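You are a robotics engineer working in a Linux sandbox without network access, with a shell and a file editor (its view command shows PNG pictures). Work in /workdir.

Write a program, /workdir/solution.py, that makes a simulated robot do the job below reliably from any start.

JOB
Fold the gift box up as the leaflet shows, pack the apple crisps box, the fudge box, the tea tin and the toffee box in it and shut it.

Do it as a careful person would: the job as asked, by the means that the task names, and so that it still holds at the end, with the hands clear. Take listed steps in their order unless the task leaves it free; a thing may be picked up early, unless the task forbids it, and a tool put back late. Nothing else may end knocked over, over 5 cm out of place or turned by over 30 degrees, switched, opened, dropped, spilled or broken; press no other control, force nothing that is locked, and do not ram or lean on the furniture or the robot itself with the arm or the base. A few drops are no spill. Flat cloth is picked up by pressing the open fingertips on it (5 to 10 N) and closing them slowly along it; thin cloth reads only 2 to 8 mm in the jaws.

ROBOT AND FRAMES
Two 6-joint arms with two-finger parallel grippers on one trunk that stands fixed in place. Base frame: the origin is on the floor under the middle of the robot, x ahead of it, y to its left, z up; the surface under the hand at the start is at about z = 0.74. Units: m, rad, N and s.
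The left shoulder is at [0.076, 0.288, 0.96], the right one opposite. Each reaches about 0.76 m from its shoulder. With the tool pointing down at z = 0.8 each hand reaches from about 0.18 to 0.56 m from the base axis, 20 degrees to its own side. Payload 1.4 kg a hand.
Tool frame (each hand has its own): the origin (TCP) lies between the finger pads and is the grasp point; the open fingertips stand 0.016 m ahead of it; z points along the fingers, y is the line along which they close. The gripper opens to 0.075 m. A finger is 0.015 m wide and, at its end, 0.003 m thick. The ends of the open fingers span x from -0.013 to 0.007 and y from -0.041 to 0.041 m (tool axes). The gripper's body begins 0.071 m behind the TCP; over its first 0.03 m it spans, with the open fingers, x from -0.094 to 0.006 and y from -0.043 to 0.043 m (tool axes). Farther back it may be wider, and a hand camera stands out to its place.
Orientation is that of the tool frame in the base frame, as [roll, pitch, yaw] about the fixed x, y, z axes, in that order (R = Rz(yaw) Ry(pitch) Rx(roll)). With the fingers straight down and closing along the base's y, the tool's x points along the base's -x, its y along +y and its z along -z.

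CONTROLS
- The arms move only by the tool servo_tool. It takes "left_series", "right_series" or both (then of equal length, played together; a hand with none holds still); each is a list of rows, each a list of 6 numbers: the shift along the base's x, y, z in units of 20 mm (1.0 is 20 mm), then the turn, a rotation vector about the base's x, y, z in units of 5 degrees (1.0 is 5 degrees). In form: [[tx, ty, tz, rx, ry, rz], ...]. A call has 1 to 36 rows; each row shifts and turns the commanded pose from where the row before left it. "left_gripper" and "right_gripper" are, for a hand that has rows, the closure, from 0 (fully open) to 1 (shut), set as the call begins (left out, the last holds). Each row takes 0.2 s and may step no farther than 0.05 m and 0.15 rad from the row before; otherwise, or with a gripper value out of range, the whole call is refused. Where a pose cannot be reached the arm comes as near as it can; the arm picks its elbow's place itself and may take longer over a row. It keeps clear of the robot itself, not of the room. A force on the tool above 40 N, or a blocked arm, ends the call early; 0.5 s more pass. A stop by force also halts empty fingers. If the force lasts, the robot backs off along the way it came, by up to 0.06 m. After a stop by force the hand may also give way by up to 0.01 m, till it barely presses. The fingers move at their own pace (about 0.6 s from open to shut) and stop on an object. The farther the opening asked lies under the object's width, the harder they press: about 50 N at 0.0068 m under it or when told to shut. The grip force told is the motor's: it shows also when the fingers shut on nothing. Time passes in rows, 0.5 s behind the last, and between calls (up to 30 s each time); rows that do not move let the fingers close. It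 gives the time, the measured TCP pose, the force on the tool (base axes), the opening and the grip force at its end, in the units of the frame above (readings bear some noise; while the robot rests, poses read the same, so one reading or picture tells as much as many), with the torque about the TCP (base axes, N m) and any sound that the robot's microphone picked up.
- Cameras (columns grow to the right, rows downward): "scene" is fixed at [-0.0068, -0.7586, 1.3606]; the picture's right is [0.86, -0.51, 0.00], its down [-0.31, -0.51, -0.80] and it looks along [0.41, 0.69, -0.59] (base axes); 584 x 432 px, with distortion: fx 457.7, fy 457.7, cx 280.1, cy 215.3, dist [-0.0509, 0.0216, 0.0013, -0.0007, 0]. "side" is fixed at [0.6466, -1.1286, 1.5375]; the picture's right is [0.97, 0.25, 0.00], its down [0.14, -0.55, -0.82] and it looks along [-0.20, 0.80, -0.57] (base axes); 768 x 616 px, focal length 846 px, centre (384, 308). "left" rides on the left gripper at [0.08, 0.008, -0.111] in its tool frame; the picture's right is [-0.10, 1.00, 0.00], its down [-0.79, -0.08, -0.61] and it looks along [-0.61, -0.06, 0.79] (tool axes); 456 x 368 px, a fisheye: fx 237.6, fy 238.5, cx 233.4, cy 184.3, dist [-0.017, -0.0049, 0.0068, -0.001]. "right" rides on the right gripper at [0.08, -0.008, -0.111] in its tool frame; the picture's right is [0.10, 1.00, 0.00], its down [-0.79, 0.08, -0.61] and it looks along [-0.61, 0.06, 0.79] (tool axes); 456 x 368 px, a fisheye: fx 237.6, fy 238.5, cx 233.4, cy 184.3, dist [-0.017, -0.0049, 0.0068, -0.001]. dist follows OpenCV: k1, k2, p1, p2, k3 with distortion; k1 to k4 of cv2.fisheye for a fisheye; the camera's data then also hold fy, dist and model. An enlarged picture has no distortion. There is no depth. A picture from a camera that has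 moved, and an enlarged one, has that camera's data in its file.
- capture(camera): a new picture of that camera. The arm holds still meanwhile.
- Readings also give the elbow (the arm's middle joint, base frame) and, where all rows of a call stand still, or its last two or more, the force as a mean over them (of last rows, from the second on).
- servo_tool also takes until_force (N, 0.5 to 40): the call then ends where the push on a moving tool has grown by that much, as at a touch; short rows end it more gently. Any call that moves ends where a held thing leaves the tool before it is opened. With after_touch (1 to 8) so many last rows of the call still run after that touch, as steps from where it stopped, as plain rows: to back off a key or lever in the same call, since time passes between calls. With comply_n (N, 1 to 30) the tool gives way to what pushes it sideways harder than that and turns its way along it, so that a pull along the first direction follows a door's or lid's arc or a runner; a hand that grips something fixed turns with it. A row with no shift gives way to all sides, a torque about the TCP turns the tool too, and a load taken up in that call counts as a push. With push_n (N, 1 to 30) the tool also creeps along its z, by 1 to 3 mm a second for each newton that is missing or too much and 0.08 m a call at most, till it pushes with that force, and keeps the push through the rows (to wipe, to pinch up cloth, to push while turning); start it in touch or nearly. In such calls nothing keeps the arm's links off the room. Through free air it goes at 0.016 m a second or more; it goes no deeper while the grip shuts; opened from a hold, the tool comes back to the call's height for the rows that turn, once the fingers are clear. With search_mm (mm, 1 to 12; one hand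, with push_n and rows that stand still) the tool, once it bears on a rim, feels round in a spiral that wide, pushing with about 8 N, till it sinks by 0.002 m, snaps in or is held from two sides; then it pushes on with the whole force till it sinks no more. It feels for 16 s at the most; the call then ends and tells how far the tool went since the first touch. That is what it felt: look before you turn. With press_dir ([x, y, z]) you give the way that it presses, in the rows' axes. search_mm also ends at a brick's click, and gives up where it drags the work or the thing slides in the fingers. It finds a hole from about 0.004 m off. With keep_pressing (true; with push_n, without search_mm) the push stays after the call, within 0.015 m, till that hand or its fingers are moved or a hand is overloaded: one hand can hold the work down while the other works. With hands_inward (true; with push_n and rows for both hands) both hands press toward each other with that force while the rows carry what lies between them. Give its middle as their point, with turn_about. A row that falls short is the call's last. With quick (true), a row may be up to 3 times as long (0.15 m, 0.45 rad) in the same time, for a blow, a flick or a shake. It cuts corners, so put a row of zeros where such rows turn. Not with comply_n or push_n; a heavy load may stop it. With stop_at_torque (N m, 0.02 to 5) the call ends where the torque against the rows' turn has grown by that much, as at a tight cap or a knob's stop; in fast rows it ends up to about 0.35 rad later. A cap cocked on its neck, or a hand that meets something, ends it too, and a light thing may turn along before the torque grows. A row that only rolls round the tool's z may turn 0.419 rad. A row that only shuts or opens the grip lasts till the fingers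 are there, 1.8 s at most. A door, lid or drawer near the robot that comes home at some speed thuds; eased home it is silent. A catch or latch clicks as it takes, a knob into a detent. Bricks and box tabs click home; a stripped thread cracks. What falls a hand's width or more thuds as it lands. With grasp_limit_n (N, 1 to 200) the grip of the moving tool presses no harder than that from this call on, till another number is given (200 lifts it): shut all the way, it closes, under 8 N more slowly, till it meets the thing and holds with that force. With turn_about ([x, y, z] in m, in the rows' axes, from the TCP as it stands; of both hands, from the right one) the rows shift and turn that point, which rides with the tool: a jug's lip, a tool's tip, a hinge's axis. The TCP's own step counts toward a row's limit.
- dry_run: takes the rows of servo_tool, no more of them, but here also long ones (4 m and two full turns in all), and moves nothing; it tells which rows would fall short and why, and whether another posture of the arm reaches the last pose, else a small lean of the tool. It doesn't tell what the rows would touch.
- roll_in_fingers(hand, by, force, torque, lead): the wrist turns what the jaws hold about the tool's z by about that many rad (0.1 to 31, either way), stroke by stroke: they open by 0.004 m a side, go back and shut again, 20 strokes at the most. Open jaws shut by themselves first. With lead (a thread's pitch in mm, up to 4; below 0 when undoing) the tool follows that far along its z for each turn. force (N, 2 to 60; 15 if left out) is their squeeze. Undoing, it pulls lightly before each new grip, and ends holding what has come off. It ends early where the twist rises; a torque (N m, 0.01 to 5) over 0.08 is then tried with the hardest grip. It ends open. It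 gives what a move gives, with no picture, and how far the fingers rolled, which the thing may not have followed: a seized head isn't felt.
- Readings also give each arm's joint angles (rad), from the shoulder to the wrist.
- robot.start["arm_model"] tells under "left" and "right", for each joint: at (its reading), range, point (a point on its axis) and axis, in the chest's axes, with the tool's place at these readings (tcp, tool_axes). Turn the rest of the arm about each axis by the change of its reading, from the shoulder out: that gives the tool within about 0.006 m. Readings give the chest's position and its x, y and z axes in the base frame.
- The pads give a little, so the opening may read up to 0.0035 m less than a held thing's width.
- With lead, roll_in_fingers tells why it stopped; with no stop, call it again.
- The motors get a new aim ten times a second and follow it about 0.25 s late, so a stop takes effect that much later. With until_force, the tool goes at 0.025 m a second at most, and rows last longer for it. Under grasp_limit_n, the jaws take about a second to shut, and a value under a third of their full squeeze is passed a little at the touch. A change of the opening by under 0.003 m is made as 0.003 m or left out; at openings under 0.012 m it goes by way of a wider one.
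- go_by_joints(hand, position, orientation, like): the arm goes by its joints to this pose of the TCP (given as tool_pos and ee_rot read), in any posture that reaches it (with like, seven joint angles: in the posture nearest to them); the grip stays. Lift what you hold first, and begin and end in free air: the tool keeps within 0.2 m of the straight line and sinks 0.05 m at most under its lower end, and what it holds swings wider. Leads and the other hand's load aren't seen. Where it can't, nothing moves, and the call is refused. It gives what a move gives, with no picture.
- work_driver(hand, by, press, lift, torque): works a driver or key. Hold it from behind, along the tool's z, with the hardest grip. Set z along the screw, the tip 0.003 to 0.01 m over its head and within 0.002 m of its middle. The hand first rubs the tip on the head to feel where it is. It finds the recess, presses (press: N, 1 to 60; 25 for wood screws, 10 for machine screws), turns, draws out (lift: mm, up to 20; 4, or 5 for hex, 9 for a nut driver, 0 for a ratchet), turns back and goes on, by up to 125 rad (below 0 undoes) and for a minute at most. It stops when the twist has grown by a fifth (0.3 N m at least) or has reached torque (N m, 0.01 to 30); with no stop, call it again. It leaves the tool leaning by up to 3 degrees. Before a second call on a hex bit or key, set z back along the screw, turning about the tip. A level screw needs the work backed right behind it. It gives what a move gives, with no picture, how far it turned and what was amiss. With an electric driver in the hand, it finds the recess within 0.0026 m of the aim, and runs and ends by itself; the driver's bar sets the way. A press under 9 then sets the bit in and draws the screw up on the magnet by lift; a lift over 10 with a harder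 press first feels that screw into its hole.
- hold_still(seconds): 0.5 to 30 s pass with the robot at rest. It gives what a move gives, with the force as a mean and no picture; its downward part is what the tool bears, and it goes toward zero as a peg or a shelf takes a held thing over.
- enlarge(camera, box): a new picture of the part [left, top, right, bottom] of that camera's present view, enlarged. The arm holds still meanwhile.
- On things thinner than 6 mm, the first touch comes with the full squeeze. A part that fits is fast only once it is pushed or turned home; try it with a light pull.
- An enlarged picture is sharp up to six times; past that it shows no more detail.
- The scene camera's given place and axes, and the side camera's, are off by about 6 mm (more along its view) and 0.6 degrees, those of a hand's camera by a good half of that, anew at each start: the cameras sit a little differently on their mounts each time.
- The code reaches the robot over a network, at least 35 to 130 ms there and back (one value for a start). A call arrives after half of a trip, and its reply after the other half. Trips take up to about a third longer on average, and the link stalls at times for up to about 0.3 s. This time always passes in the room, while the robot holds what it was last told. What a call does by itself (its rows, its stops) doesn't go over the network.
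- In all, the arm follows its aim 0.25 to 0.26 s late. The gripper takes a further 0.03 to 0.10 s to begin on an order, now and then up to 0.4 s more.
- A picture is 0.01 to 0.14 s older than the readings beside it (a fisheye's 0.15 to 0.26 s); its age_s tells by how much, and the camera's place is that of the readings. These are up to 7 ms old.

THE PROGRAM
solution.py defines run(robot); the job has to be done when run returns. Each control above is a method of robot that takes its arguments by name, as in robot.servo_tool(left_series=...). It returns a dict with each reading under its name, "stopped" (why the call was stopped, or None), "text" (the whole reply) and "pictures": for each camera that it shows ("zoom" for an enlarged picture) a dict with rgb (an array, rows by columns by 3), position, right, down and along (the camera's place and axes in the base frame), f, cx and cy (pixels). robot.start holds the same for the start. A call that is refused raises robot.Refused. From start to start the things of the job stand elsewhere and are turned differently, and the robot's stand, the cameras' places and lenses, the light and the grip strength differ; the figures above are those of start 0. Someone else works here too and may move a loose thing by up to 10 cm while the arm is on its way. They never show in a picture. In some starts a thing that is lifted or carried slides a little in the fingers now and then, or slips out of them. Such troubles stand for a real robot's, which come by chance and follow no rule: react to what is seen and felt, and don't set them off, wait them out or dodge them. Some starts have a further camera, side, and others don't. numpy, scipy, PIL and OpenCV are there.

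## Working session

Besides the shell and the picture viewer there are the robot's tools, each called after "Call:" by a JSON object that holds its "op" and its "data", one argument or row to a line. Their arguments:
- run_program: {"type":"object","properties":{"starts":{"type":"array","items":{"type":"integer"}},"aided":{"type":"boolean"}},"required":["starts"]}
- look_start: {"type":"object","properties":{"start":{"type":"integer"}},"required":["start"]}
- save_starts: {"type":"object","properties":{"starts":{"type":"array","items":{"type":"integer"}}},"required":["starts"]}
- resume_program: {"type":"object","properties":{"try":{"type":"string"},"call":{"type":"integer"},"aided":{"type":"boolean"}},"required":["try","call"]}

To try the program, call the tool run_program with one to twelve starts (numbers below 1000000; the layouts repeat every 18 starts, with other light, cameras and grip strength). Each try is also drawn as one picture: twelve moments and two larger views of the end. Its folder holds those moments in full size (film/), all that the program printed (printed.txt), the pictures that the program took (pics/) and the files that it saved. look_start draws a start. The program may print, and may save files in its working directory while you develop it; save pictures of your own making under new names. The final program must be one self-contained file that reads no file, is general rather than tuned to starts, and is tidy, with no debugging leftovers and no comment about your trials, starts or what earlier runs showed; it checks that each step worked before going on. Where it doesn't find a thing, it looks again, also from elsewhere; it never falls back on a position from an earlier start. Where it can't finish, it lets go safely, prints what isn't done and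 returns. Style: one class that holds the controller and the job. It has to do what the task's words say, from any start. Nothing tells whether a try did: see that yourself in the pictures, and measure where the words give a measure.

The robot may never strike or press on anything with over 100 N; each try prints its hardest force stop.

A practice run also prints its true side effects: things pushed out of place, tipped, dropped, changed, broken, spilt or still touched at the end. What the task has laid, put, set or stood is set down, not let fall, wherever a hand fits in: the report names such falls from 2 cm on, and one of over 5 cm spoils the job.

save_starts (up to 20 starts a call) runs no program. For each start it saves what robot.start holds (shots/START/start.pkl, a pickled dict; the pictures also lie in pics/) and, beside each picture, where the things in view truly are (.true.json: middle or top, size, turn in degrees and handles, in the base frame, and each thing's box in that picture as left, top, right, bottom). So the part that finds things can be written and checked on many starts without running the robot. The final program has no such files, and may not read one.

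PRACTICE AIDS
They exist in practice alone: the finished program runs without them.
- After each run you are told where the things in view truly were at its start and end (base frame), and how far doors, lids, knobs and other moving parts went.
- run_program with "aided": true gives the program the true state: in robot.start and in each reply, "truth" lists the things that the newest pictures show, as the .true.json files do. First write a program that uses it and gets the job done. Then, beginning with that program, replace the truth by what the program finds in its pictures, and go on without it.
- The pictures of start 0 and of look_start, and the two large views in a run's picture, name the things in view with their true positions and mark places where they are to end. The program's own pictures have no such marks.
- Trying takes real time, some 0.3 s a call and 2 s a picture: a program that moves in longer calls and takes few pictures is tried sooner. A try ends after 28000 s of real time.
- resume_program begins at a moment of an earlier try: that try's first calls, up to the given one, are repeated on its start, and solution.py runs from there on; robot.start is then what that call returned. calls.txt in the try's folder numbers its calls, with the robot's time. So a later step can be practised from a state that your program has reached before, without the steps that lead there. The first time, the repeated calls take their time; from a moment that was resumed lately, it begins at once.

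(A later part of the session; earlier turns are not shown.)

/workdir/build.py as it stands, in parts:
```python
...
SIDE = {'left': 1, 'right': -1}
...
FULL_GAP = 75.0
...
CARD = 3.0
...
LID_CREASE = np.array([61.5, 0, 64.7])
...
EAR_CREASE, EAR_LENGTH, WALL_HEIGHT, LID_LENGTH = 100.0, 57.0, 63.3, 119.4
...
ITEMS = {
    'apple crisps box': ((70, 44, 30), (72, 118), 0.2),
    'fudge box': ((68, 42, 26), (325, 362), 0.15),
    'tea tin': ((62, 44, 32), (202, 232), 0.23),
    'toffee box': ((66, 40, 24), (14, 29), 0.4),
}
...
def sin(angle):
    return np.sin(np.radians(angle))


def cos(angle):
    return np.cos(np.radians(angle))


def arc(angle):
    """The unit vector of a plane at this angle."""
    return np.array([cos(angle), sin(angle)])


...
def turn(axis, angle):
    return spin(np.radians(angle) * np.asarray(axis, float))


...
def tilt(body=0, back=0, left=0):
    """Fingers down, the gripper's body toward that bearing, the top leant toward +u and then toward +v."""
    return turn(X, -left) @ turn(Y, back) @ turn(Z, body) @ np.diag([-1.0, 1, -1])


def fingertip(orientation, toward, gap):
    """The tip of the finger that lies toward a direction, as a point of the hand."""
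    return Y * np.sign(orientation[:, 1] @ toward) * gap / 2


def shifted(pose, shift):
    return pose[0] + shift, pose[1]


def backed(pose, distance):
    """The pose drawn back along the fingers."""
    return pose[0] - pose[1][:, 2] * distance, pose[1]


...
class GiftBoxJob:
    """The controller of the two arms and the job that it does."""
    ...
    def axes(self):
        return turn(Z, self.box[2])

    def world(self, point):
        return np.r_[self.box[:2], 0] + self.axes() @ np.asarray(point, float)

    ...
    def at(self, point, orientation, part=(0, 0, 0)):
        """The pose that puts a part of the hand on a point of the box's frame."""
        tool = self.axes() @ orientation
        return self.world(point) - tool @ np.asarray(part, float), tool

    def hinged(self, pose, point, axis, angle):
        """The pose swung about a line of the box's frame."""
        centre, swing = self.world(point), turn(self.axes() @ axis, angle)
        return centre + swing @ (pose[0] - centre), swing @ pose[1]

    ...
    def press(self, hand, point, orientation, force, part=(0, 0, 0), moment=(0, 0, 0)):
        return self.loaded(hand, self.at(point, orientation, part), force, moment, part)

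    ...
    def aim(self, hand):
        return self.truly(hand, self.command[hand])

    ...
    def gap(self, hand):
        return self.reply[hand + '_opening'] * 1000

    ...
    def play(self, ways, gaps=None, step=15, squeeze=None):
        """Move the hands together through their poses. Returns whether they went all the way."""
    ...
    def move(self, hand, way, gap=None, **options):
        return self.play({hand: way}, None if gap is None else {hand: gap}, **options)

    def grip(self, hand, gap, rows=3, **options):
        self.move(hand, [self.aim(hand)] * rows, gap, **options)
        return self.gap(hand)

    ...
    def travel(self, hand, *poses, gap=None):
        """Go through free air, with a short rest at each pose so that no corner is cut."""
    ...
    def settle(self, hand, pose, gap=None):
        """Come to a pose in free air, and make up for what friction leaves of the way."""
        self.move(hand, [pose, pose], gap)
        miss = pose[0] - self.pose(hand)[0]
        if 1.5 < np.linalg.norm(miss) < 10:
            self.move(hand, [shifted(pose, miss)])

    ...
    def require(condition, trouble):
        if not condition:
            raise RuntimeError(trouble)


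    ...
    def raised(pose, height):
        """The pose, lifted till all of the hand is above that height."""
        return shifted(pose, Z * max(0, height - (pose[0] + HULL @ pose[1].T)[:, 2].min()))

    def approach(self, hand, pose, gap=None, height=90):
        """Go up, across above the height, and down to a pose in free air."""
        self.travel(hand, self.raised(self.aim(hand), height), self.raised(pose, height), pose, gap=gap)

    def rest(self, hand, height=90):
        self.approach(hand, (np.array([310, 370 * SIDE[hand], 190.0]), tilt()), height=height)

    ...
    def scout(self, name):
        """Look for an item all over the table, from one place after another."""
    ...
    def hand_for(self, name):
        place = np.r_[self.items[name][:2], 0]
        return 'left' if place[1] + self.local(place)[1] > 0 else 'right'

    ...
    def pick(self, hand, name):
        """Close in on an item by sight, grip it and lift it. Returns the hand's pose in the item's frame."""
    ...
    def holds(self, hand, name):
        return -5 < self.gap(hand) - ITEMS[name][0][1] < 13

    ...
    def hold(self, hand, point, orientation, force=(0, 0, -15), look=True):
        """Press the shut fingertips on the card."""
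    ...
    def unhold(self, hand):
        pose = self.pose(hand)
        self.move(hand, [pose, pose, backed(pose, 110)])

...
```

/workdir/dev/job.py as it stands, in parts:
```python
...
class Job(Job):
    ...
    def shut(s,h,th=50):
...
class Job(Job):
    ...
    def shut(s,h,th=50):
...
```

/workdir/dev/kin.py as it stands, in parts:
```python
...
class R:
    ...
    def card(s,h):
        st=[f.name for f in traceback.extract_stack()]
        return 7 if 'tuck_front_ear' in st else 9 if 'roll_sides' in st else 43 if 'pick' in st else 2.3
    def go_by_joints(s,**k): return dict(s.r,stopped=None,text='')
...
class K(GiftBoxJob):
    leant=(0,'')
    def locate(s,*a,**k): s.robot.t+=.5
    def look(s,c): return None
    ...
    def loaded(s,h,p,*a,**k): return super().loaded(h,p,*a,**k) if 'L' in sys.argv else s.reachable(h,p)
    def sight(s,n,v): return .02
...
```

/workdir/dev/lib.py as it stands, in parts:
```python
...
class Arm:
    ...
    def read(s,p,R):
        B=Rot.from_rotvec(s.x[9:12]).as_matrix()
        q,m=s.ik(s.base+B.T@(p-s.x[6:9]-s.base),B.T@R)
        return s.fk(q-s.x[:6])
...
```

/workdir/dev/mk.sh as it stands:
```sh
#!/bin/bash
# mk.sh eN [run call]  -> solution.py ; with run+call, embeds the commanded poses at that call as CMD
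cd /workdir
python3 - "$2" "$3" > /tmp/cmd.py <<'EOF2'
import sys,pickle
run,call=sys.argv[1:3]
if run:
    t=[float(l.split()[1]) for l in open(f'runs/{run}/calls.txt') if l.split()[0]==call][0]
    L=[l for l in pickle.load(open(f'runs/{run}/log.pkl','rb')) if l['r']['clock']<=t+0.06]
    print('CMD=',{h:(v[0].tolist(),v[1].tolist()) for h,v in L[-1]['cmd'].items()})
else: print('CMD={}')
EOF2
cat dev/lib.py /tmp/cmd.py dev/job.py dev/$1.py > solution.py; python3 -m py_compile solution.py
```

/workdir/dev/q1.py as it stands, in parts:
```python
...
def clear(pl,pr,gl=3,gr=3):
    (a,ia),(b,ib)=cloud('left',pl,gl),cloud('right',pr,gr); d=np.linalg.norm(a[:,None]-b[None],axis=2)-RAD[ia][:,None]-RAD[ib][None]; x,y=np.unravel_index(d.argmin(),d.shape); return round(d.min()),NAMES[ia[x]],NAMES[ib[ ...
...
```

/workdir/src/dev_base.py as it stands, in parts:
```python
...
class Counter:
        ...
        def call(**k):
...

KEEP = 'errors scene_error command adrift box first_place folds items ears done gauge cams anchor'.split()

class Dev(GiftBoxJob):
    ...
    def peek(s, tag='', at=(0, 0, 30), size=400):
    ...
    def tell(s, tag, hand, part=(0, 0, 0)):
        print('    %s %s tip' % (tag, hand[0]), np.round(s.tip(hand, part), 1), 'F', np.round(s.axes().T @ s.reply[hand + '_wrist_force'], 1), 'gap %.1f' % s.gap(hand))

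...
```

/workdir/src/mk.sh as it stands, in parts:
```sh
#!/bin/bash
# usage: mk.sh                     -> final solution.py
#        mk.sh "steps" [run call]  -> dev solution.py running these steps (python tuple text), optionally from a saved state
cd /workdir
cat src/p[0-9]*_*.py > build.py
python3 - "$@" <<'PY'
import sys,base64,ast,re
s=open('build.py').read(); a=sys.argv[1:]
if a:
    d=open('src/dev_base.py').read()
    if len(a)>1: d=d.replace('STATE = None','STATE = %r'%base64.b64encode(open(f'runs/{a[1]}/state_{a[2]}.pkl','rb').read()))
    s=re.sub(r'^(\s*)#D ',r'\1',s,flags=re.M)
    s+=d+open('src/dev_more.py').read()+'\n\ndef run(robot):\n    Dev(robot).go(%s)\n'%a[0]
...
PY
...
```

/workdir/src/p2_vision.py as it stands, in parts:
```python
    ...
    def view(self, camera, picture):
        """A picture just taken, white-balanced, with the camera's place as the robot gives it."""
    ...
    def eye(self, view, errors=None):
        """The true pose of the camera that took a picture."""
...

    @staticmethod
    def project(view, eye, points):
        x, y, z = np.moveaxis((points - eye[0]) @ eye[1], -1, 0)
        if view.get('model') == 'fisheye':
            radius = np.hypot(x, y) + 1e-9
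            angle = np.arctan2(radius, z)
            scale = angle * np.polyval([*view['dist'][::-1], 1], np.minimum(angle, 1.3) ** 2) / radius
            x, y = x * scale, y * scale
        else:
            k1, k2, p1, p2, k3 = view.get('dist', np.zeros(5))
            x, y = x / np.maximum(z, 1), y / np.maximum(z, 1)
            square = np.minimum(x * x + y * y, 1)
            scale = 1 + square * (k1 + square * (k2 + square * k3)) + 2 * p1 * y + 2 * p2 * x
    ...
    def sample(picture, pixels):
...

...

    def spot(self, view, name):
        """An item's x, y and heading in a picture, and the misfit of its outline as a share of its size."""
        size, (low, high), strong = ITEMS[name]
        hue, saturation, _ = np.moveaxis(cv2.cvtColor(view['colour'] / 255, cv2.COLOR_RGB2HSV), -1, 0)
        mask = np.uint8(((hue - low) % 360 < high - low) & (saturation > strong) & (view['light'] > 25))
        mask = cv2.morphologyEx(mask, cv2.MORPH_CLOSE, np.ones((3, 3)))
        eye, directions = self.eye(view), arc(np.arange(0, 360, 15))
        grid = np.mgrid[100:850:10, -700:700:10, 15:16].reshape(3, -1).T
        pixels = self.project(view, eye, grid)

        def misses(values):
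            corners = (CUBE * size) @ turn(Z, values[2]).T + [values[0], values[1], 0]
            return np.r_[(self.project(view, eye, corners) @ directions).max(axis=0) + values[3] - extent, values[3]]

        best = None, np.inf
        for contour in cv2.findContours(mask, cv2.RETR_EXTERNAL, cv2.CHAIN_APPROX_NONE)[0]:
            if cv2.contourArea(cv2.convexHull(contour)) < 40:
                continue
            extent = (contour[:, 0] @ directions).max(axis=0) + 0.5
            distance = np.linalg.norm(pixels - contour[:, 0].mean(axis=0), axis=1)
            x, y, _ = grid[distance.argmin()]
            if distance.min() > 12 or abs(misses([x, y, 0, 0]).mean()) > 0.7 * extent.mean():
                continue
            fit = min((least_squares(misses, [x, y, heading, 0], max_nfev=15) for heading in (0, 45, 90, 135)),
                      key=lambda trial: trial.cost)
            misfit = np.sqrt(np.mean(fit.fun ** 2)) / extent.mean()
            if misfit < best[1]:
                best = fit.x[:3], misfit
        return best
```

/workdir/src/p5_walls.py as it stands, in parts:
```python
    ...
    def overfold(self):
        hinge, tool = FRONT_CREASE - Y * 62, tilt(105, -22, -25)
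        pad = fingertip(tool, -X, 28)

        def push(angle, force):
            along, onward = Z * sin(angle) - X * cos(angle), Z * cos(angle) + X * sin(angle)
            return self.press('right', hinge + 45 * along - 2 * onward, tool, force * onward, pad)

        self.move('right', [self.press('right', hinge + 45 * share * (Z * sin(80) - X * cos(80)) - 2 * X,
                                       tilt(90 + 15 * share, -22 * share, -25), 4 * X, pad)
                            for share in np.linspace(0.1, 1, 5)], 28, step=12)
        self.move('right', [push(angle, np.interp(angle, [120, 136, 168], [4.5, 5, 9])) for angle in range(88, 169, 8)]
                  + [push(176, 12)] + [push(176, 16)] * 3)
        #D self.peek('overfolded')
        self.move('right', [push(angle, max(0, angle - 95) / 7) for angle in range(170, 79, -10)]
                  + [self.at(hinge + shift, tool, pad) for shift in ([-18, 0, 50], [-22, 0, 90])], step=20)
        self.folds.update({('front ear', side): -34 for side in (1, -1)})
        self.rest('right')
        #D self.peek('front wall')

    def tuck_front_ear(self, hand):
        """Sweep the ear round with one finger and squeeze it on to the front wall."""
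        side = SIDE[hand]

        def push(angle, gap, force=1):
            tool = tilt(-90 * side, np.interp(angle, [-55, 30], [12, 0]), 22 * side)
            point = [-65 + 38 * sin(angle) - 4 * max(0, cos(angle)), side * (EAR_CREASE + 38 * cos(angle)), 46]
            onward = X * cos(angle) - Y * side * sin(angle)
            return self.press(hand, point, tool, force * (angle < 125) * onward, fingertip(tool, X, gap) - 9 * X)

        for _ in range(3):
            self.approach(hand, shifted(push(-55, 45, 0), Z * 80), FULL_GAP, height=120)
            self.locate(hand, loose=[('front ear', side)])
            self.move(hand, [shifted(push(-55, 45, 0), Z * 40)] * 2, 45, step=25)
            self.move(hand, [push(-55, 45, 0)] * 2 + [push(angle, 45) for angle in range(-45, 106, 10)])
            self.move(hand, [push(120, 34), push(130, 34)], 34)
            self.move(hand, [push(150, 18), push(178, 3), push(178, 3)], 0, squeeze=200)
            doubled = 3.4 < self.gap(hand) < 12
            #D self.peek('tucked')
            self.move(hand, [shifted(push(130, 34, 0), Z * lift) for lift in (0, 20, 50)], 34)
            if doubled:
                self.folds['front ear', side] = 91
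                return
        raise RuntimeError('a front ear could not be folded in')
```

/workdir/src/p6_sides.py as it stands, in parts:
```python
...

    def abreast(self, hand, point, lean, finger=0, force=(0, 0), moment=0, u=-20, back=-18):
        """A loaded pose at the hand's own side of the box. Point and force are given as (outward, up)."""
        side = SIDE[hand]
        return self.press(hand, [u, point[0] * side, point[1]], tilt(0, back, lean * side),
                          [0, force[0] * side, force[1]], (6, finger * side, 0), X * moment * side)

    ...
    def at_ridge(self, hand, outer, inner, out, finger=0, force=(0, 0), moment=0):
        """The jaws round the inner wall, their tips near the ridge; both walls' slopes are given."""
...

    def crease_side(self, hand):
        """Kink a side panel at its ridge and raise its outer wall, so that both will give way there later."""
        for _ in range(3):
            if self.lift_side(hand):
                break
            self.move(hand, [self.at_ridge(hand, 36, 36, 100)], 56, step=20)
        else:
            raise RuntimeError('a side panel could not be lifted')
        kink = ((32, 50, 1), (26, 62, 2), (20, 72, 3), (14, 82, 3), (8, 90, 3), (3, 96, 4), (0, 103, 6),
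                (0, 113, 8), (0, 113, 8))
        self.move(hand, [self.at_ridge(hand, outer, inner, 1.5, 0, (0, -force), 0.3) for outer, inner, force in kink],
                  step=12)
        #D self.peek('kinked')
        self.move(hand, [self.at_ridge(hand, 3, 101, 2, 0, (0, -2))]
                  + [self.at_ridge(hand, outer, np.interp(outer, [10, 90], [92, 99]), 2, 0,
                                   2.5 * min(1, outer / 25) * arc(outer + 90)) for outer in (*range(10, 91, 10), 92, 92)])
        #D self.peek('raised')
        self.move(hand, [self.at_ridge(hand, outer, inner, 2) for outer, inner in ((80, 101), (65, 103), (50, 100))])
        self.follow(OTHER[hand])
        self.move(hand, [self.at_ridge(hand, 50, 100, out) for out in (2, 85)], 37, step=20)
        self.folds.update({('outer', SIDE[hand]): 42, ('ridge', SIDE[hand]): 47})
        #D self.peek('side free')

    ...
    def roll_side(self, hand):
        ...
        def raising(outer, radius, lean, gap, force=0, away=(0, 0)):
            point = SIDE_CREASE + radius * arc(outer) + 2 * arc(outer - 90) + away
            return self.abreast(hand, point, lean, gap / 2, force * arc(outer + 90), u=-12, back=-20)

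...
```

```bash
cd /workdir && python3 - <<'E'
def sub(f,a,b):
    s=open(f).read(); assert s.count(a)==1,(f,a,s.count(a)); open(f,'w').write(s.replace(a,b))
f='src/p6_sides.py'
sub(f,"moment=0, u=-20, back=-18):","moment=0, u=-22, back=-20):")
sub(f,"""        self.move(hand, [self.at_ridge(hand, 3, 101, 2, 0, (0, -2))]
                  + [self.at_ridge(hand, outer, np.interp(outer, [10, 90], [92, 99]), 2, 0,
                                   2.5 * min(1, outer / 25) * arc(outer + 90)) for outer in (*range(10, 91, 10), 92, 92)])""",
"""        self.move(hand, [self.at_ridge(hand, 3, 101, 2, 0, (0, -2))]
                  + [self.at_ridge(hand, outer, 92, 2, 0, 2.5 * min(1, outer / 25) * arc(outer + 90))
                     for outer in (*range(10, 91, 10), 92, 92)])""")
sub(f,"((80, 101), (65, 103), (50, 100))","((80, 95), (65, 100), (50, 100))")
s=open(f).read().replace(", u=-12, back=-20)",", u=-12)").replace("moment=0, u=-22, back=-20):","moment=0, u=-22):").replace("tilt(0, back, lean * side)","tilt(0, -20, lean * side)"); open(f,'w').write(s)
f='src/p2_vision.py'
sub(f,'''    def spot(self, view, name):
        """An item's x, y and heading in a picture, and the misfit of its outline as a share of its size."""
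        size, (low, high), strong = ITEMS[name]
        hue, saturation, _ = np.moveaxis(cv2.cvtColor(view['colour'] / 255, cv2.COLOR_RGB2HSV), -1, 0)
        mask = np.uint8(((hue - low) % 360 < high - low) & (saturation > strong) & (view['light'] > 25))
        mask = cv2.morphologyEx(mask, cv2.MORPH_CLOSE, np.ones((3, 3)))
''','''    @staticmethod
    def coloured(view, name):
        """The pixels that have an item's colour."""
        _, (low, high), strong = ITEMS[name]
        hue, saturation, _ = np.moveaxis(cv2.cvtColor(view['colour'] / 255, cv2.COLOR_RGB2HSV), -1, 0)
        mask = np.uint8(((hue - low) % 360 < high - low) & (saturation > strong) & (view['light'] > 25))
        return cv2.morphologyEx(mask, cv2.MORPH_CLOSE, np.ones((3, 3)))

    def spot(self, view, name):
        """An item's x, y and heading in a picture, and the misfit of its outline as a share of its size."""
        size, mask = ITEMS[name][0], self.coloured(view, name)
''')
E
cat > src/p7_pack.py <<'E'

    # ---------------------------------------------------------------- packing

    def over_box(self, hand):
        """A pose from which the hand's camera looks into the box."""
        return self.at([-35, 60 * SIDE[hand], 135], tilt(-90 * SIDE[hand], -10))

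    def beside_box(self, hand):
        return shifted(self.over_box(hand), self.axes() @ Y * 250 * SIDE[hand])

    def share_seen(self, view, name, centre):
        """How much of the picture round a point of the box has an item's colour."""
        points = centre + np.mgrid[-24:25:3, -36:37:3, 0:1].reshape(3, -1).T
        pixels = self.project(view, self.eye(view), points @ self.axes().T + self.world([0, 0, 0]))
        return self.sample(np.float32(self.coloured(view, name)), pixels).mean()

    def stow(self, hand, name, u, v, lean):
        """Take an item and set it down in the box, its length along v. Returns whether it got there."""
        side, (_, width, height) = SIDE[hand], ITEMS[name][0]
        offset, tool = self.pick(hand, name)
        heading = turn(Y, lean) @ turn(Z, -90 * side * np.sign(-tool[0, 0]))

        def pose(lift, ahead=0, across=v):
            base = np.array([u - ahead, across, CARD + width / 2 * abs(sin(lean)) + lift])
            return self.at(base + heading @ offset, heading @ tool)

        self.travel(hand, pose(45, u + 30, 300 * side))
        if self.holds(hand, name):
            self.travel(hand, pose(75, u + 30, 200 * side), pose(75, max(0, u - 20)))
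        if not self.holds(hand, name):
            return False
        self.settle(hand, pose(66, max(0, u - 27)))
        self.move(hand, [pose(35, max(0, u - 32)), pose(10), pose(-1), pose(-1)], step=12)
        #D self.peek('set down'); self.tell('down', hand)
        self.require((self.pose(hand)[0] - pose(0)[0])[2] < 14, 'the %s did not go into the box' % name)
        self.grip(hand, width + 7)
        self.move(hand, [backed(self.aim(hand), 95)], step=20)
        return True

    def pack_items(self):
        """Two rows of two. The row by the lid comes first, with the hand leant away from the lid."""
        taken = []
        for hand in SIDE:
            self.approach(hand, self.over_box(hand), FULL_GAP, height=100)
            self.locate(hand)
            self.travel(hand, self.beside_box(hand))
        for index, name in enumerate(ITEMS):
            u, lean = (35, -18) if index < 2 else (-21, -5)
            for _ in range(4):
                hand = self.hand_for(name)
                near = SIDE[hand] if index % 2 == 0 else -np.sign(taken[-1])
                v = near * (45 if near == SIDE[hand] else 33)
                stowed = self.stow(hand, name, u, v, lean)
                self.travel(hand, self.over_box(hand), gap=FULL_GAP)
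                self.locate(hand)
                seen = self.share_seen(self.look(hand), name, np.array([u, v, ITEMS[name][0][2]]))
                #D print('  seen', name, seen); self.sight(name, [])
                self.travel(hand, self.beside_box(hand))
                if stowed or seen > 0.1:
                    break
                self.scout(name)
            else:
                raise RuntimeError('the %s could not be packed' % name)
            taken.append(v)

    # ---------------------------------------------------------------- the lid

    def wing_pose(self, hand, wing, lid=0, away=(0, 0, 0)):
        """The jaws round the hand's own wing, with the wing and the lid folded so far."""
        crease = LID_CREASE + Y * 92.5 * SIDE[hand]
        pose = self.at(crease + [-44, 0, 83] + np.multiply(away, [1, SIDE[hand], 1]), tilt(0, -26))
        return self.hinged(self.hinged(pose, crease, Z * SIDE[hand], wing - 90), LID_CREASE, -Y, lid)

    def fold_wings(self):
        """Both hands fold the wings in and bring the lid down by them till they dip into the box."""
        for hand in SIDE:
            for _ in range(3):
                self.travel(hand, self.beside_box(hand), gap=FULL_GAP)
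                self.travel(hand, backed(self.wing_pose(hand, 0), 90))
                self.locate(hand, loose=['lid'])
                pose = self.wing_pose(hand, 0, self.folds['lid'] + self.folds['back'] - 90)
                self.move(hand, [backed(pose, 50)] * 2, 40, step=25)
                self.settle(hand, pose)
                if 1.3 < self.grip(hand, 0, rows=4, squeeze=200) < 5:
                    break
                self.move(hand, [pose, pose, backed(pose, 90)], 40)
            else:
                raise RuntimeError('a wing was missed')
        origin, ways = self.box, {hand: [] for hand in SIDE}
        for share in np.linspace(0, 1, 17):
            self.box = origin + (np.array([435, 0, 0]) - origin) * share
            for hand, way in ways.items():
                way.append(self.wing_pose(hand, 94 * share))
        for hand, way in ways.items():
            way += way[-1:] + [self.loaded(hand, self.wing_pose(hand, 94, lid), -Z * 2, -Y * 0.15)
                               for lid in (*range(4, 51, 4), 51, 51)]
        self.require(self.play(ways) and min(map(self.gap, SIDE)) > 1.3, 'the wings could not be folded')
        self.folds.update({'lid': 50, ('wing', 1): 90, ('wing', -1): 90})
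        #D self.peek('wings')

    def leave_wing(self, hand):
        self.move(hand, [self.wing_pose(hand, 92, 51)] * 3, 10)
        self.move(hand, [self.wing_pose(hand, 92, 51, away) for away in
                         ((0, 0, 14), (-2, 0, 27), (-2, 0, 27), (-2, 30, 28), (0, 70, 28))])

    def on_lid(self, lid, flap):
        """Two points of the box's frame at one distance from the flap's crease: on the flap and on the lid."""
        def along(angle):
            return Z * cos(angle) - X * sin(angle)

        crease = LID_CREASE + [0, -55, 2.5] + LID_LENGTH * along(lid)
        return (crease + 36 * along(lid + flap) + 1.5 * along(lid + flap - 90),
                crease - 36 * along(lid) + 1.5 * along(lid - 90))

    def tuck_flap(self):
        """The right hand folds the flap between its fingertips, while the left keeps the lid from sinking."""
        def tool(lean):
            return turn(Y, -lean) @ tilt(90, 0, -22)

        def one(lid, flap, force):
            return self.press('right', self.on_lid(lid, flap)[0], tool(2), -Z * force, fingertip(tool(2), -X, 64))

        def both(lid, flap, force):
            return self.press('right', sum(self.on_lid(lid, flap)) / 2, tool(lid + flap / 2 - 90), -Z * force)

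        def rear(lid, lean, gap, force):
            return self.press('right', self.on_lid(lid, 0)[1], tool(lean), -Z * force, fingertip(tool(lean), X, gap))

        def prop(out, force=0):
            return self.abreast('left', [86, 63] + out * arc(36), 54, 0, (0, -force), u=-49, back=-18)

        self.leave_wing('right')
        self.move('right', [shifted(self.aim('right'), [0, -20, 60])], step=30)
        above = shifted(one(54, 0, 0), Z * 40)
        self.travel('right', shifted(above, -Y * 125), gap=FULL_GAP)
        self.locate('right', loose=['lid'])
        above = shifted(one(54, 0, 0), Z * 40)
        self.travel('right', above, gap=64)
        self.move('right', [one(49, 0, 1.5)] * 2, step=12)
        self.leave_wing('left')
        self.move('left', [prop(70)] * 2, 0, step=25)
        self.move('left', [prop(20), prop(0), prop(0), prop(0, 10), prop(0, 10)], step=12)
        #D self.peek('propped')
        self.move('right', [one(54, flap, 5) for flap in (0, 15, 30, 45, 60, 60)], step=12)
        for flap in (72, 86, 100, 112, 121):
            self.move('right', [both(54, flap, 7)] * 3, np.linalg.norm(np.subtract(*self.on_lid(54, flap))), step=12)
        #D self.peek('flap')
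        self.move('right', [both(54, flap, 3)] * 2)
        self.move('left', [prop(0), prop(70)], step=20)
        self.move('right', [both(lid, flap, 4) for lid in (60, 60, 66, 66, 72, 72)], step=8)
        #D self.peek('carried')
        self.move('right', [rear(73, 25, 40, 4)])
        self.move('right', [rear(75, 10, 60, 4)] * 2, 60)
        self.move('right', [rear(lid, 10, 60, 4) for lid in (80, 85, 90)] + [rear(90, 10, 60, 10)] * 3)
        self.move('right', [rear(90, 10, 60, 0), shifted(rear(90, 10, 60, 0), Z * 80)], step=20)
        self.folds.update(lid=88, flap=88)
        #D self.peek('shut')

    def shut_lid(self):
        self.fold_wings()
        self.tuck_flap()
        self.rest('left', height=110)
        for _ in range(3):
            self.approach('right', self.at([0, -190, 110], tilt(90, -5, -25)), FULL_GAP, height=110)
            self.locate('right', loose=['lid'])
            if self.folds['lid'] > 85:
                return self.rest('right', height=110)
            self.hold('right', [-35, -10, LID_CREASE[2] + 1.5], tilt(0, -15), (0, 0, -14), look=False)
            self.unhold('right')
        raise RuntimeError('the lid did not stay shut')
E
python3 - <<'E'
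f='/workdir/src/p6_sides.py'
s=open(f).read().replace("moment=0, u=-22):","moment=0, u=-22, back=-20):").replace("tilt(0, -20, lean * side)","tilt(0, back, lean * side)"); open(f,'w').write(s)
f='/workdir/src/p7_pack.py'
s=open(f).read().replace("; self.sight(name, [])","; self.peek('packed')"); open(f,'w').write(s)
f='/workdir/dev/kin.py'
s=open(f).read().replace("    def locate(s,*a,**k): s.robot.t+=.5","    def locate(s,*a,loose=()):\n        s.robot.t+=.5\n        for k in loose: s.folds.setdefault(k,0)\n    def share_seen(s,*a): return 1").replace("43 if 'pick' in st","43 if 'pick' in st or 'stow' in st"); open(f,'w').write(s)
E
bash src/mk.sh "'survey'" ; python3 dev/kin.py 16,3 prepare_sides,roll_sides,pack_items,shut_lid 2>&1 | cut -c1-150 | head -70
```

```text
#### start 16 [248.  49.  21.]
  leant 22 left prepare_sides:1142 raise_wall:946 hand_over:937 take_ear:875 approach:647
  lid (-3, 'left', 'J5', 13) prepare_sides:1148 crease_side:1127
  lid (-3, 'left', 'J5', 0) prepare_sides:1148 crease_side:1130
  lid (-2, 'left', 'J5', 4) prepare_sides:1148 crease_side:1134
  lid (-2, 'left', 'J5', 0) prepare_sides:1148 crease_side:1136
  lid (-3, 'right', 'J5', 13) prepare_sides:1148 crease_side:1127
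  lid (-3, 'right', 'J5', 0) prepare_sides:1148 crease_side:1130
  lid (-2, 'right', 'J5', 4) prepare_sides:1148 crease_side:1134
  lid (-2, 'right', 'J5', 0) prepare_sides:1148 crease_side:1136
== prepare_sides 182 t=408 [415.   0.   0.]
  lid (1, 'left', 'J5', 1) roll_sides:1245 close_side:1228 roll_side:1201
  lid (-1, 'left', 'J5', 0) roll_sides:1245 close_side:1228 roll_side:1201
  lid (1, 'right', 'J5', 1) roll_sides:1251 close_side:1228 roll_side:1201
  lid (-1, 'right', 'J5', 0) roll_sides:1251 close_side:1228 roll_side:1201
  lid (0, 'right', 'J5', 2) roll_sides:1253 let_go:1237
  lid (0, 'right', 'J5', 0) roll_sides:1253 let_go:1238
== roll_sides 235 t=481 [415.   0.   0.]
  arms (-24, 'J5', 'J5', 25) pack_items:1298 approach:647
  arms (3, 'J5', 'J5', 0) pack_items:1300
  lid (1, 'right', 'fwide', 11) pack_items:1298 approach:647
== pack_items 295 t=604 [415.   0.   0.]
  lid (-1, 'left', 'fing', 0) shut_lid:1414 fold_wings:1338
  lid (-1, 'right', 'fing', 0) shut_lid:1414 fold_wings:1338
  arms (30, 'J5', 'J5', 19) shut_lid:1414 fold_wings:1351
  lid (-2, 'right', 'fing', 0) shut_lid:1415 tuck_flap:1386 leave_wing:1356
  lid (-1, 'right', 'fing', 0) shut_lid:1415 tuck_flap:1386 leave_wing:1357
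  lid (-2, 'left', 'fing', 0) shut_lid:1415 tuck_flap:1394 leave_wing:1356
  lid (-1, 'left', 'fing', 0) shut_lid:1415 tuck_flap:1394 leave_wing:1357
  lid (2, 'left', 'fing', 5) shut_lid:1415 tuck_flap:1396
  lid (-4, 'right', 'fwide', 3) shut_lid:1415 tuck_flap:1398
  lid (-2, 'right', 'fwide', 0) shut_lid:1415 tuck_flap:1400
  lid (-6, 'right', 'fwide', 0) shut_lid:1415 tuck_flap:1400
  lid (-2, 'right', 'fwide', 0) shut_lid:1415 tuck_flap:1400
  lid (-6, 'right', 'fing', 3) shut_lid:1415 tuck_flap:1404
  lid (-6, 'right', 'palm', 0) shut_lid:1415 tuck_flap:1406
  lid (-7, 'right', 'palm', 0) shut_lid:1415 tuck_flap:1407
  lid (-22, 'right', 'motor', 2) shut_lid:1415 tuck_flap:1408
  lid (-22, 'right', 'motor', 0) shut_lid:1415 tuck_flap:1409
== shut_lid 332 t=680 [435.   0.   0.]
#### start 3 [ 404. -202.   30.]
  leant 14 left prepare_sides:1142 raise_wall:946 hand_over:937 take_ear:875 approach:647
  lid (-3, 'left', 'J5', 13) prepare_sides:1148 crease_side:1127
  lid (-3, 'left', 'J5', 0) prepare_sides:1148 crease_side:1130
  lid (-2, 'left', 'J5', 4) prepare_sides:1148 crease_side:1134
  lid (-2, 'left', 'J5', 0) prepare_sides:1148 crease_side:1136
  lid (-3, 'right', 'J5', 13) prepare_sides:1148 crease_side:1127
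  lid (-3, 'right', 'J5', 0) prepare_sides:1148 crease_side:1130
  lid (-2, 'right', 'J5', 4) prepare_sides:1148 crease_side:1134
  lid (-2, 'right', 'J5', 0) prepare_sides:1148 crease_side:1136
== prepare_sides 189 t=424 [415.   0.   0.]
  lid (1, 'left', 'J5', 1) roll_sides:1245 close_side:1228 roll_side:1201
  lid (-1, 'left', 'J5', 0) roll_sides:1245 close_side:1228 roll_side:1201
  lid (1, 'right', 'J5', 1) roll_sides:1251 close_side:1228 roll_side:1201
  lid (-1, 'right', 'J5', 0) roll_sides:1251 close_side:1228 roll_side:1201
  lid (0, 'right', 'J5', 2) roll_sides:1253 let_go:1237
  lid (0, 'right', 'J5', 0) roll_sides:1253 let_go:1238
== roll_sides 242 t=497 [415.   0.   0.]
  arms (-24, 'J5', 'J5', 25) pack_items:1298 approach:647
  arms (3, 'J5', 'J5', 0) pack_items:1300
  lid (1, 'right', 'fwide', 11) pack_items:1298 approach:647
== pack_items 302 t=618 [415.   0.   0.]
  lid (-1, 'left', 'fing', 0) shut_lid:1414 fold_wings:1338
  lid (-1, 'right', 'fing', 0) shut_lid:1414 fold_wings:1338
  arms (30, 'J5', 'J5', 19) shut_lid:1414 fold_wings:1351
  lid (-2, 'right', 'fing', 0) shut_lid:1415 tuck_flap:1386 leave_wing:1356
  lid (-1, 'right', 'fing', 0) shut_lid:1415 tuck_flap:1386 leave_wing:1357
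  lid (-2, 'left', 'fing', 0) shut_lid:1415 tuck_flap:1394 leave_wing:1356
  lid (-1, 'left', 'fing', 0) shut_lid:1415 tuck_flap:1394 leave_wing:1357
  lid (2, 'left', 'fing', 5) shut_lid:1415 tuck_flap:1396
```

```bash
cd /workdir && python3 - <<'E'
def sub(f,a,b):
    s=open(f).read(); assert s.count(a)==1,(f,a,s.count(a)); open(f,'w').write(s.replace(a,b))
sub('src/p7_pack.py',"""        for hand in SIDE:
            self.approach(hand, self.over_box(hand), FULL_GAP, height=100)
            self.locate(hand)
            self.travel(hand, self.beside_box(hand))
""","""        for hand in SIDE:
            self.approach(hand, self.beside_box(hand), FULL_GAP, height=100)
        self.travel('left', self.over_box('left'))
        self.locate('left')
        self.travel('left', self.beside_box('left'))
""")
E
cat > src/p8_run.py <<'E'

    # ---------------------------------------------------------------- the job

    def withdraw(self):
        """Set down an item that is still held, open both hands and lift them clear."""
        for hand in SIDE:
            try:
                if 30 < self.gap(hand) < 60 and self.reply[hand + '_grip_force'] > 4:
                    tip, tool = self.pose(hand)
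                    self.move(hand, [(tip * [1, 1, 0] + Z * 12, tool)], step=10)
                self.move(hand, [self.pose(hand)] * 3, min(self.gap(hand) + 20, FULL_GAP))
                self.move(hand, [self.raised(self.aim(hand), 150)])
            except self.robot.Refused as refusal:
                print('The %s hand could not be drawn back: %s' % (hand, refusal))

    def run(self):
        steps = [('find the blank and the items', self.survey),
                 ('set the items aside', self.clear_table),
                 ('fold the back ears', self.back_ears),
                 ('fold the back wall', self.back_wall),
                 ('fold the front wall', self.front_wall),
                 ('fold the front ears and crease the sides', self.prepare_sides),
                 ('roll and latch the side walls', self.roll_sides),
                 ('pack the items', self.pack_items),
                 ('shut the lid', self.shut_lid)]
        for index, (_, step) in enumerate(steps):
            try:
                step()
            except (RuntimeError, self.robot.Refused) as trouble:
                self.withdraw()
                print('Stopped: %s. Not done: %s.' % (trouble, ', '.join(what for what, _ in steps[index:])))
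                return
        print('The box is folded, packed and shut.')


def run(robot):
    GiftBoxJob(robot).run()
E
sed -i '/self.done = \[\]/d' src/p1_arm.py; sed -i 's/ears done gauge/ears gauge/' src/dev_base.py
bash src/mk.sh "'survey'"; cat > dev/t7.py <<'E'
"""t7.py run state call... : rerun locate on saved views"""
import sys,pickle,time; sys.path[:0]=['/workdir']
from build import *
def load(run,st):
    j=GiftBoxJob.__new__(GiftBoxJob); j.__dict__.update(pickle.load(open(f'runs/{run}/state_{st}.pkl','rb'))); return j
def redo(j,v):
    j.reading=lambda h:v['reading']; return j.view(v['camera'],v)
if __name__=='__main__':
    j=load(*sys.argv[1:3])
    for c in sys.argv[3:]:
        V,j.box,j.folds,loose=pickle.load(open(f'runs/{sys.argv[1]}/views_{int(c):03d}.pkl','rb')); V={v['camera']:redo(j,v) for v in V}
        n=[]; j.look=lambda cam:(n.append(cam),V[cam])[1]; t=time.time(); j.locate(next(iter(V)),loose=loose); print(c,j.box.round(1),{k:round(j.folds[k]) for k in loose},n,'%.1fs'%(time.time()-t))
E
python3 dev/t7.py 089_start16 215 231 247 259 338 371 404 438
```

```text
231 [334.3  -2.3 -10.7] {'back': 29} ['right', 'scene', 'left'] 2.6s
247 [377.4  -8.   -9.1] {'back': 56} ['left'] 0.4s
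259 [379.2  -8.5 -10.5] {'back': 65} ['right'] 0.4s
338 [370.5  -4.  -11.5] {} ['right'] 0.1s
371 [365.8  -3.3 -11.1] {} ['right'] 0.1s
404 [390.2  -6.7 -10.6] {} ['right'] 0.1s
438 [ 3.901e+02  3.000e-01 -1.130e+01] {'front': 84, ('front ear', 1): -55} ['left'] 0.4s
```

```bash
cd /workdir && sed -i "s/self.locate(hand, loose=\[('front ear', side)\])/self.locate(hand)/; s/('front ear', side): -34/('front ear', side): -38/" src/p5_walls.py
echo "'survey','clear_table','back_ears','back_wall','front_wall','prepare_sides','roll_sides','pack_items','shut_lid'" > ALL; bash src/mk.sh "$(cat ALL)"
```

```text
(no output)
```

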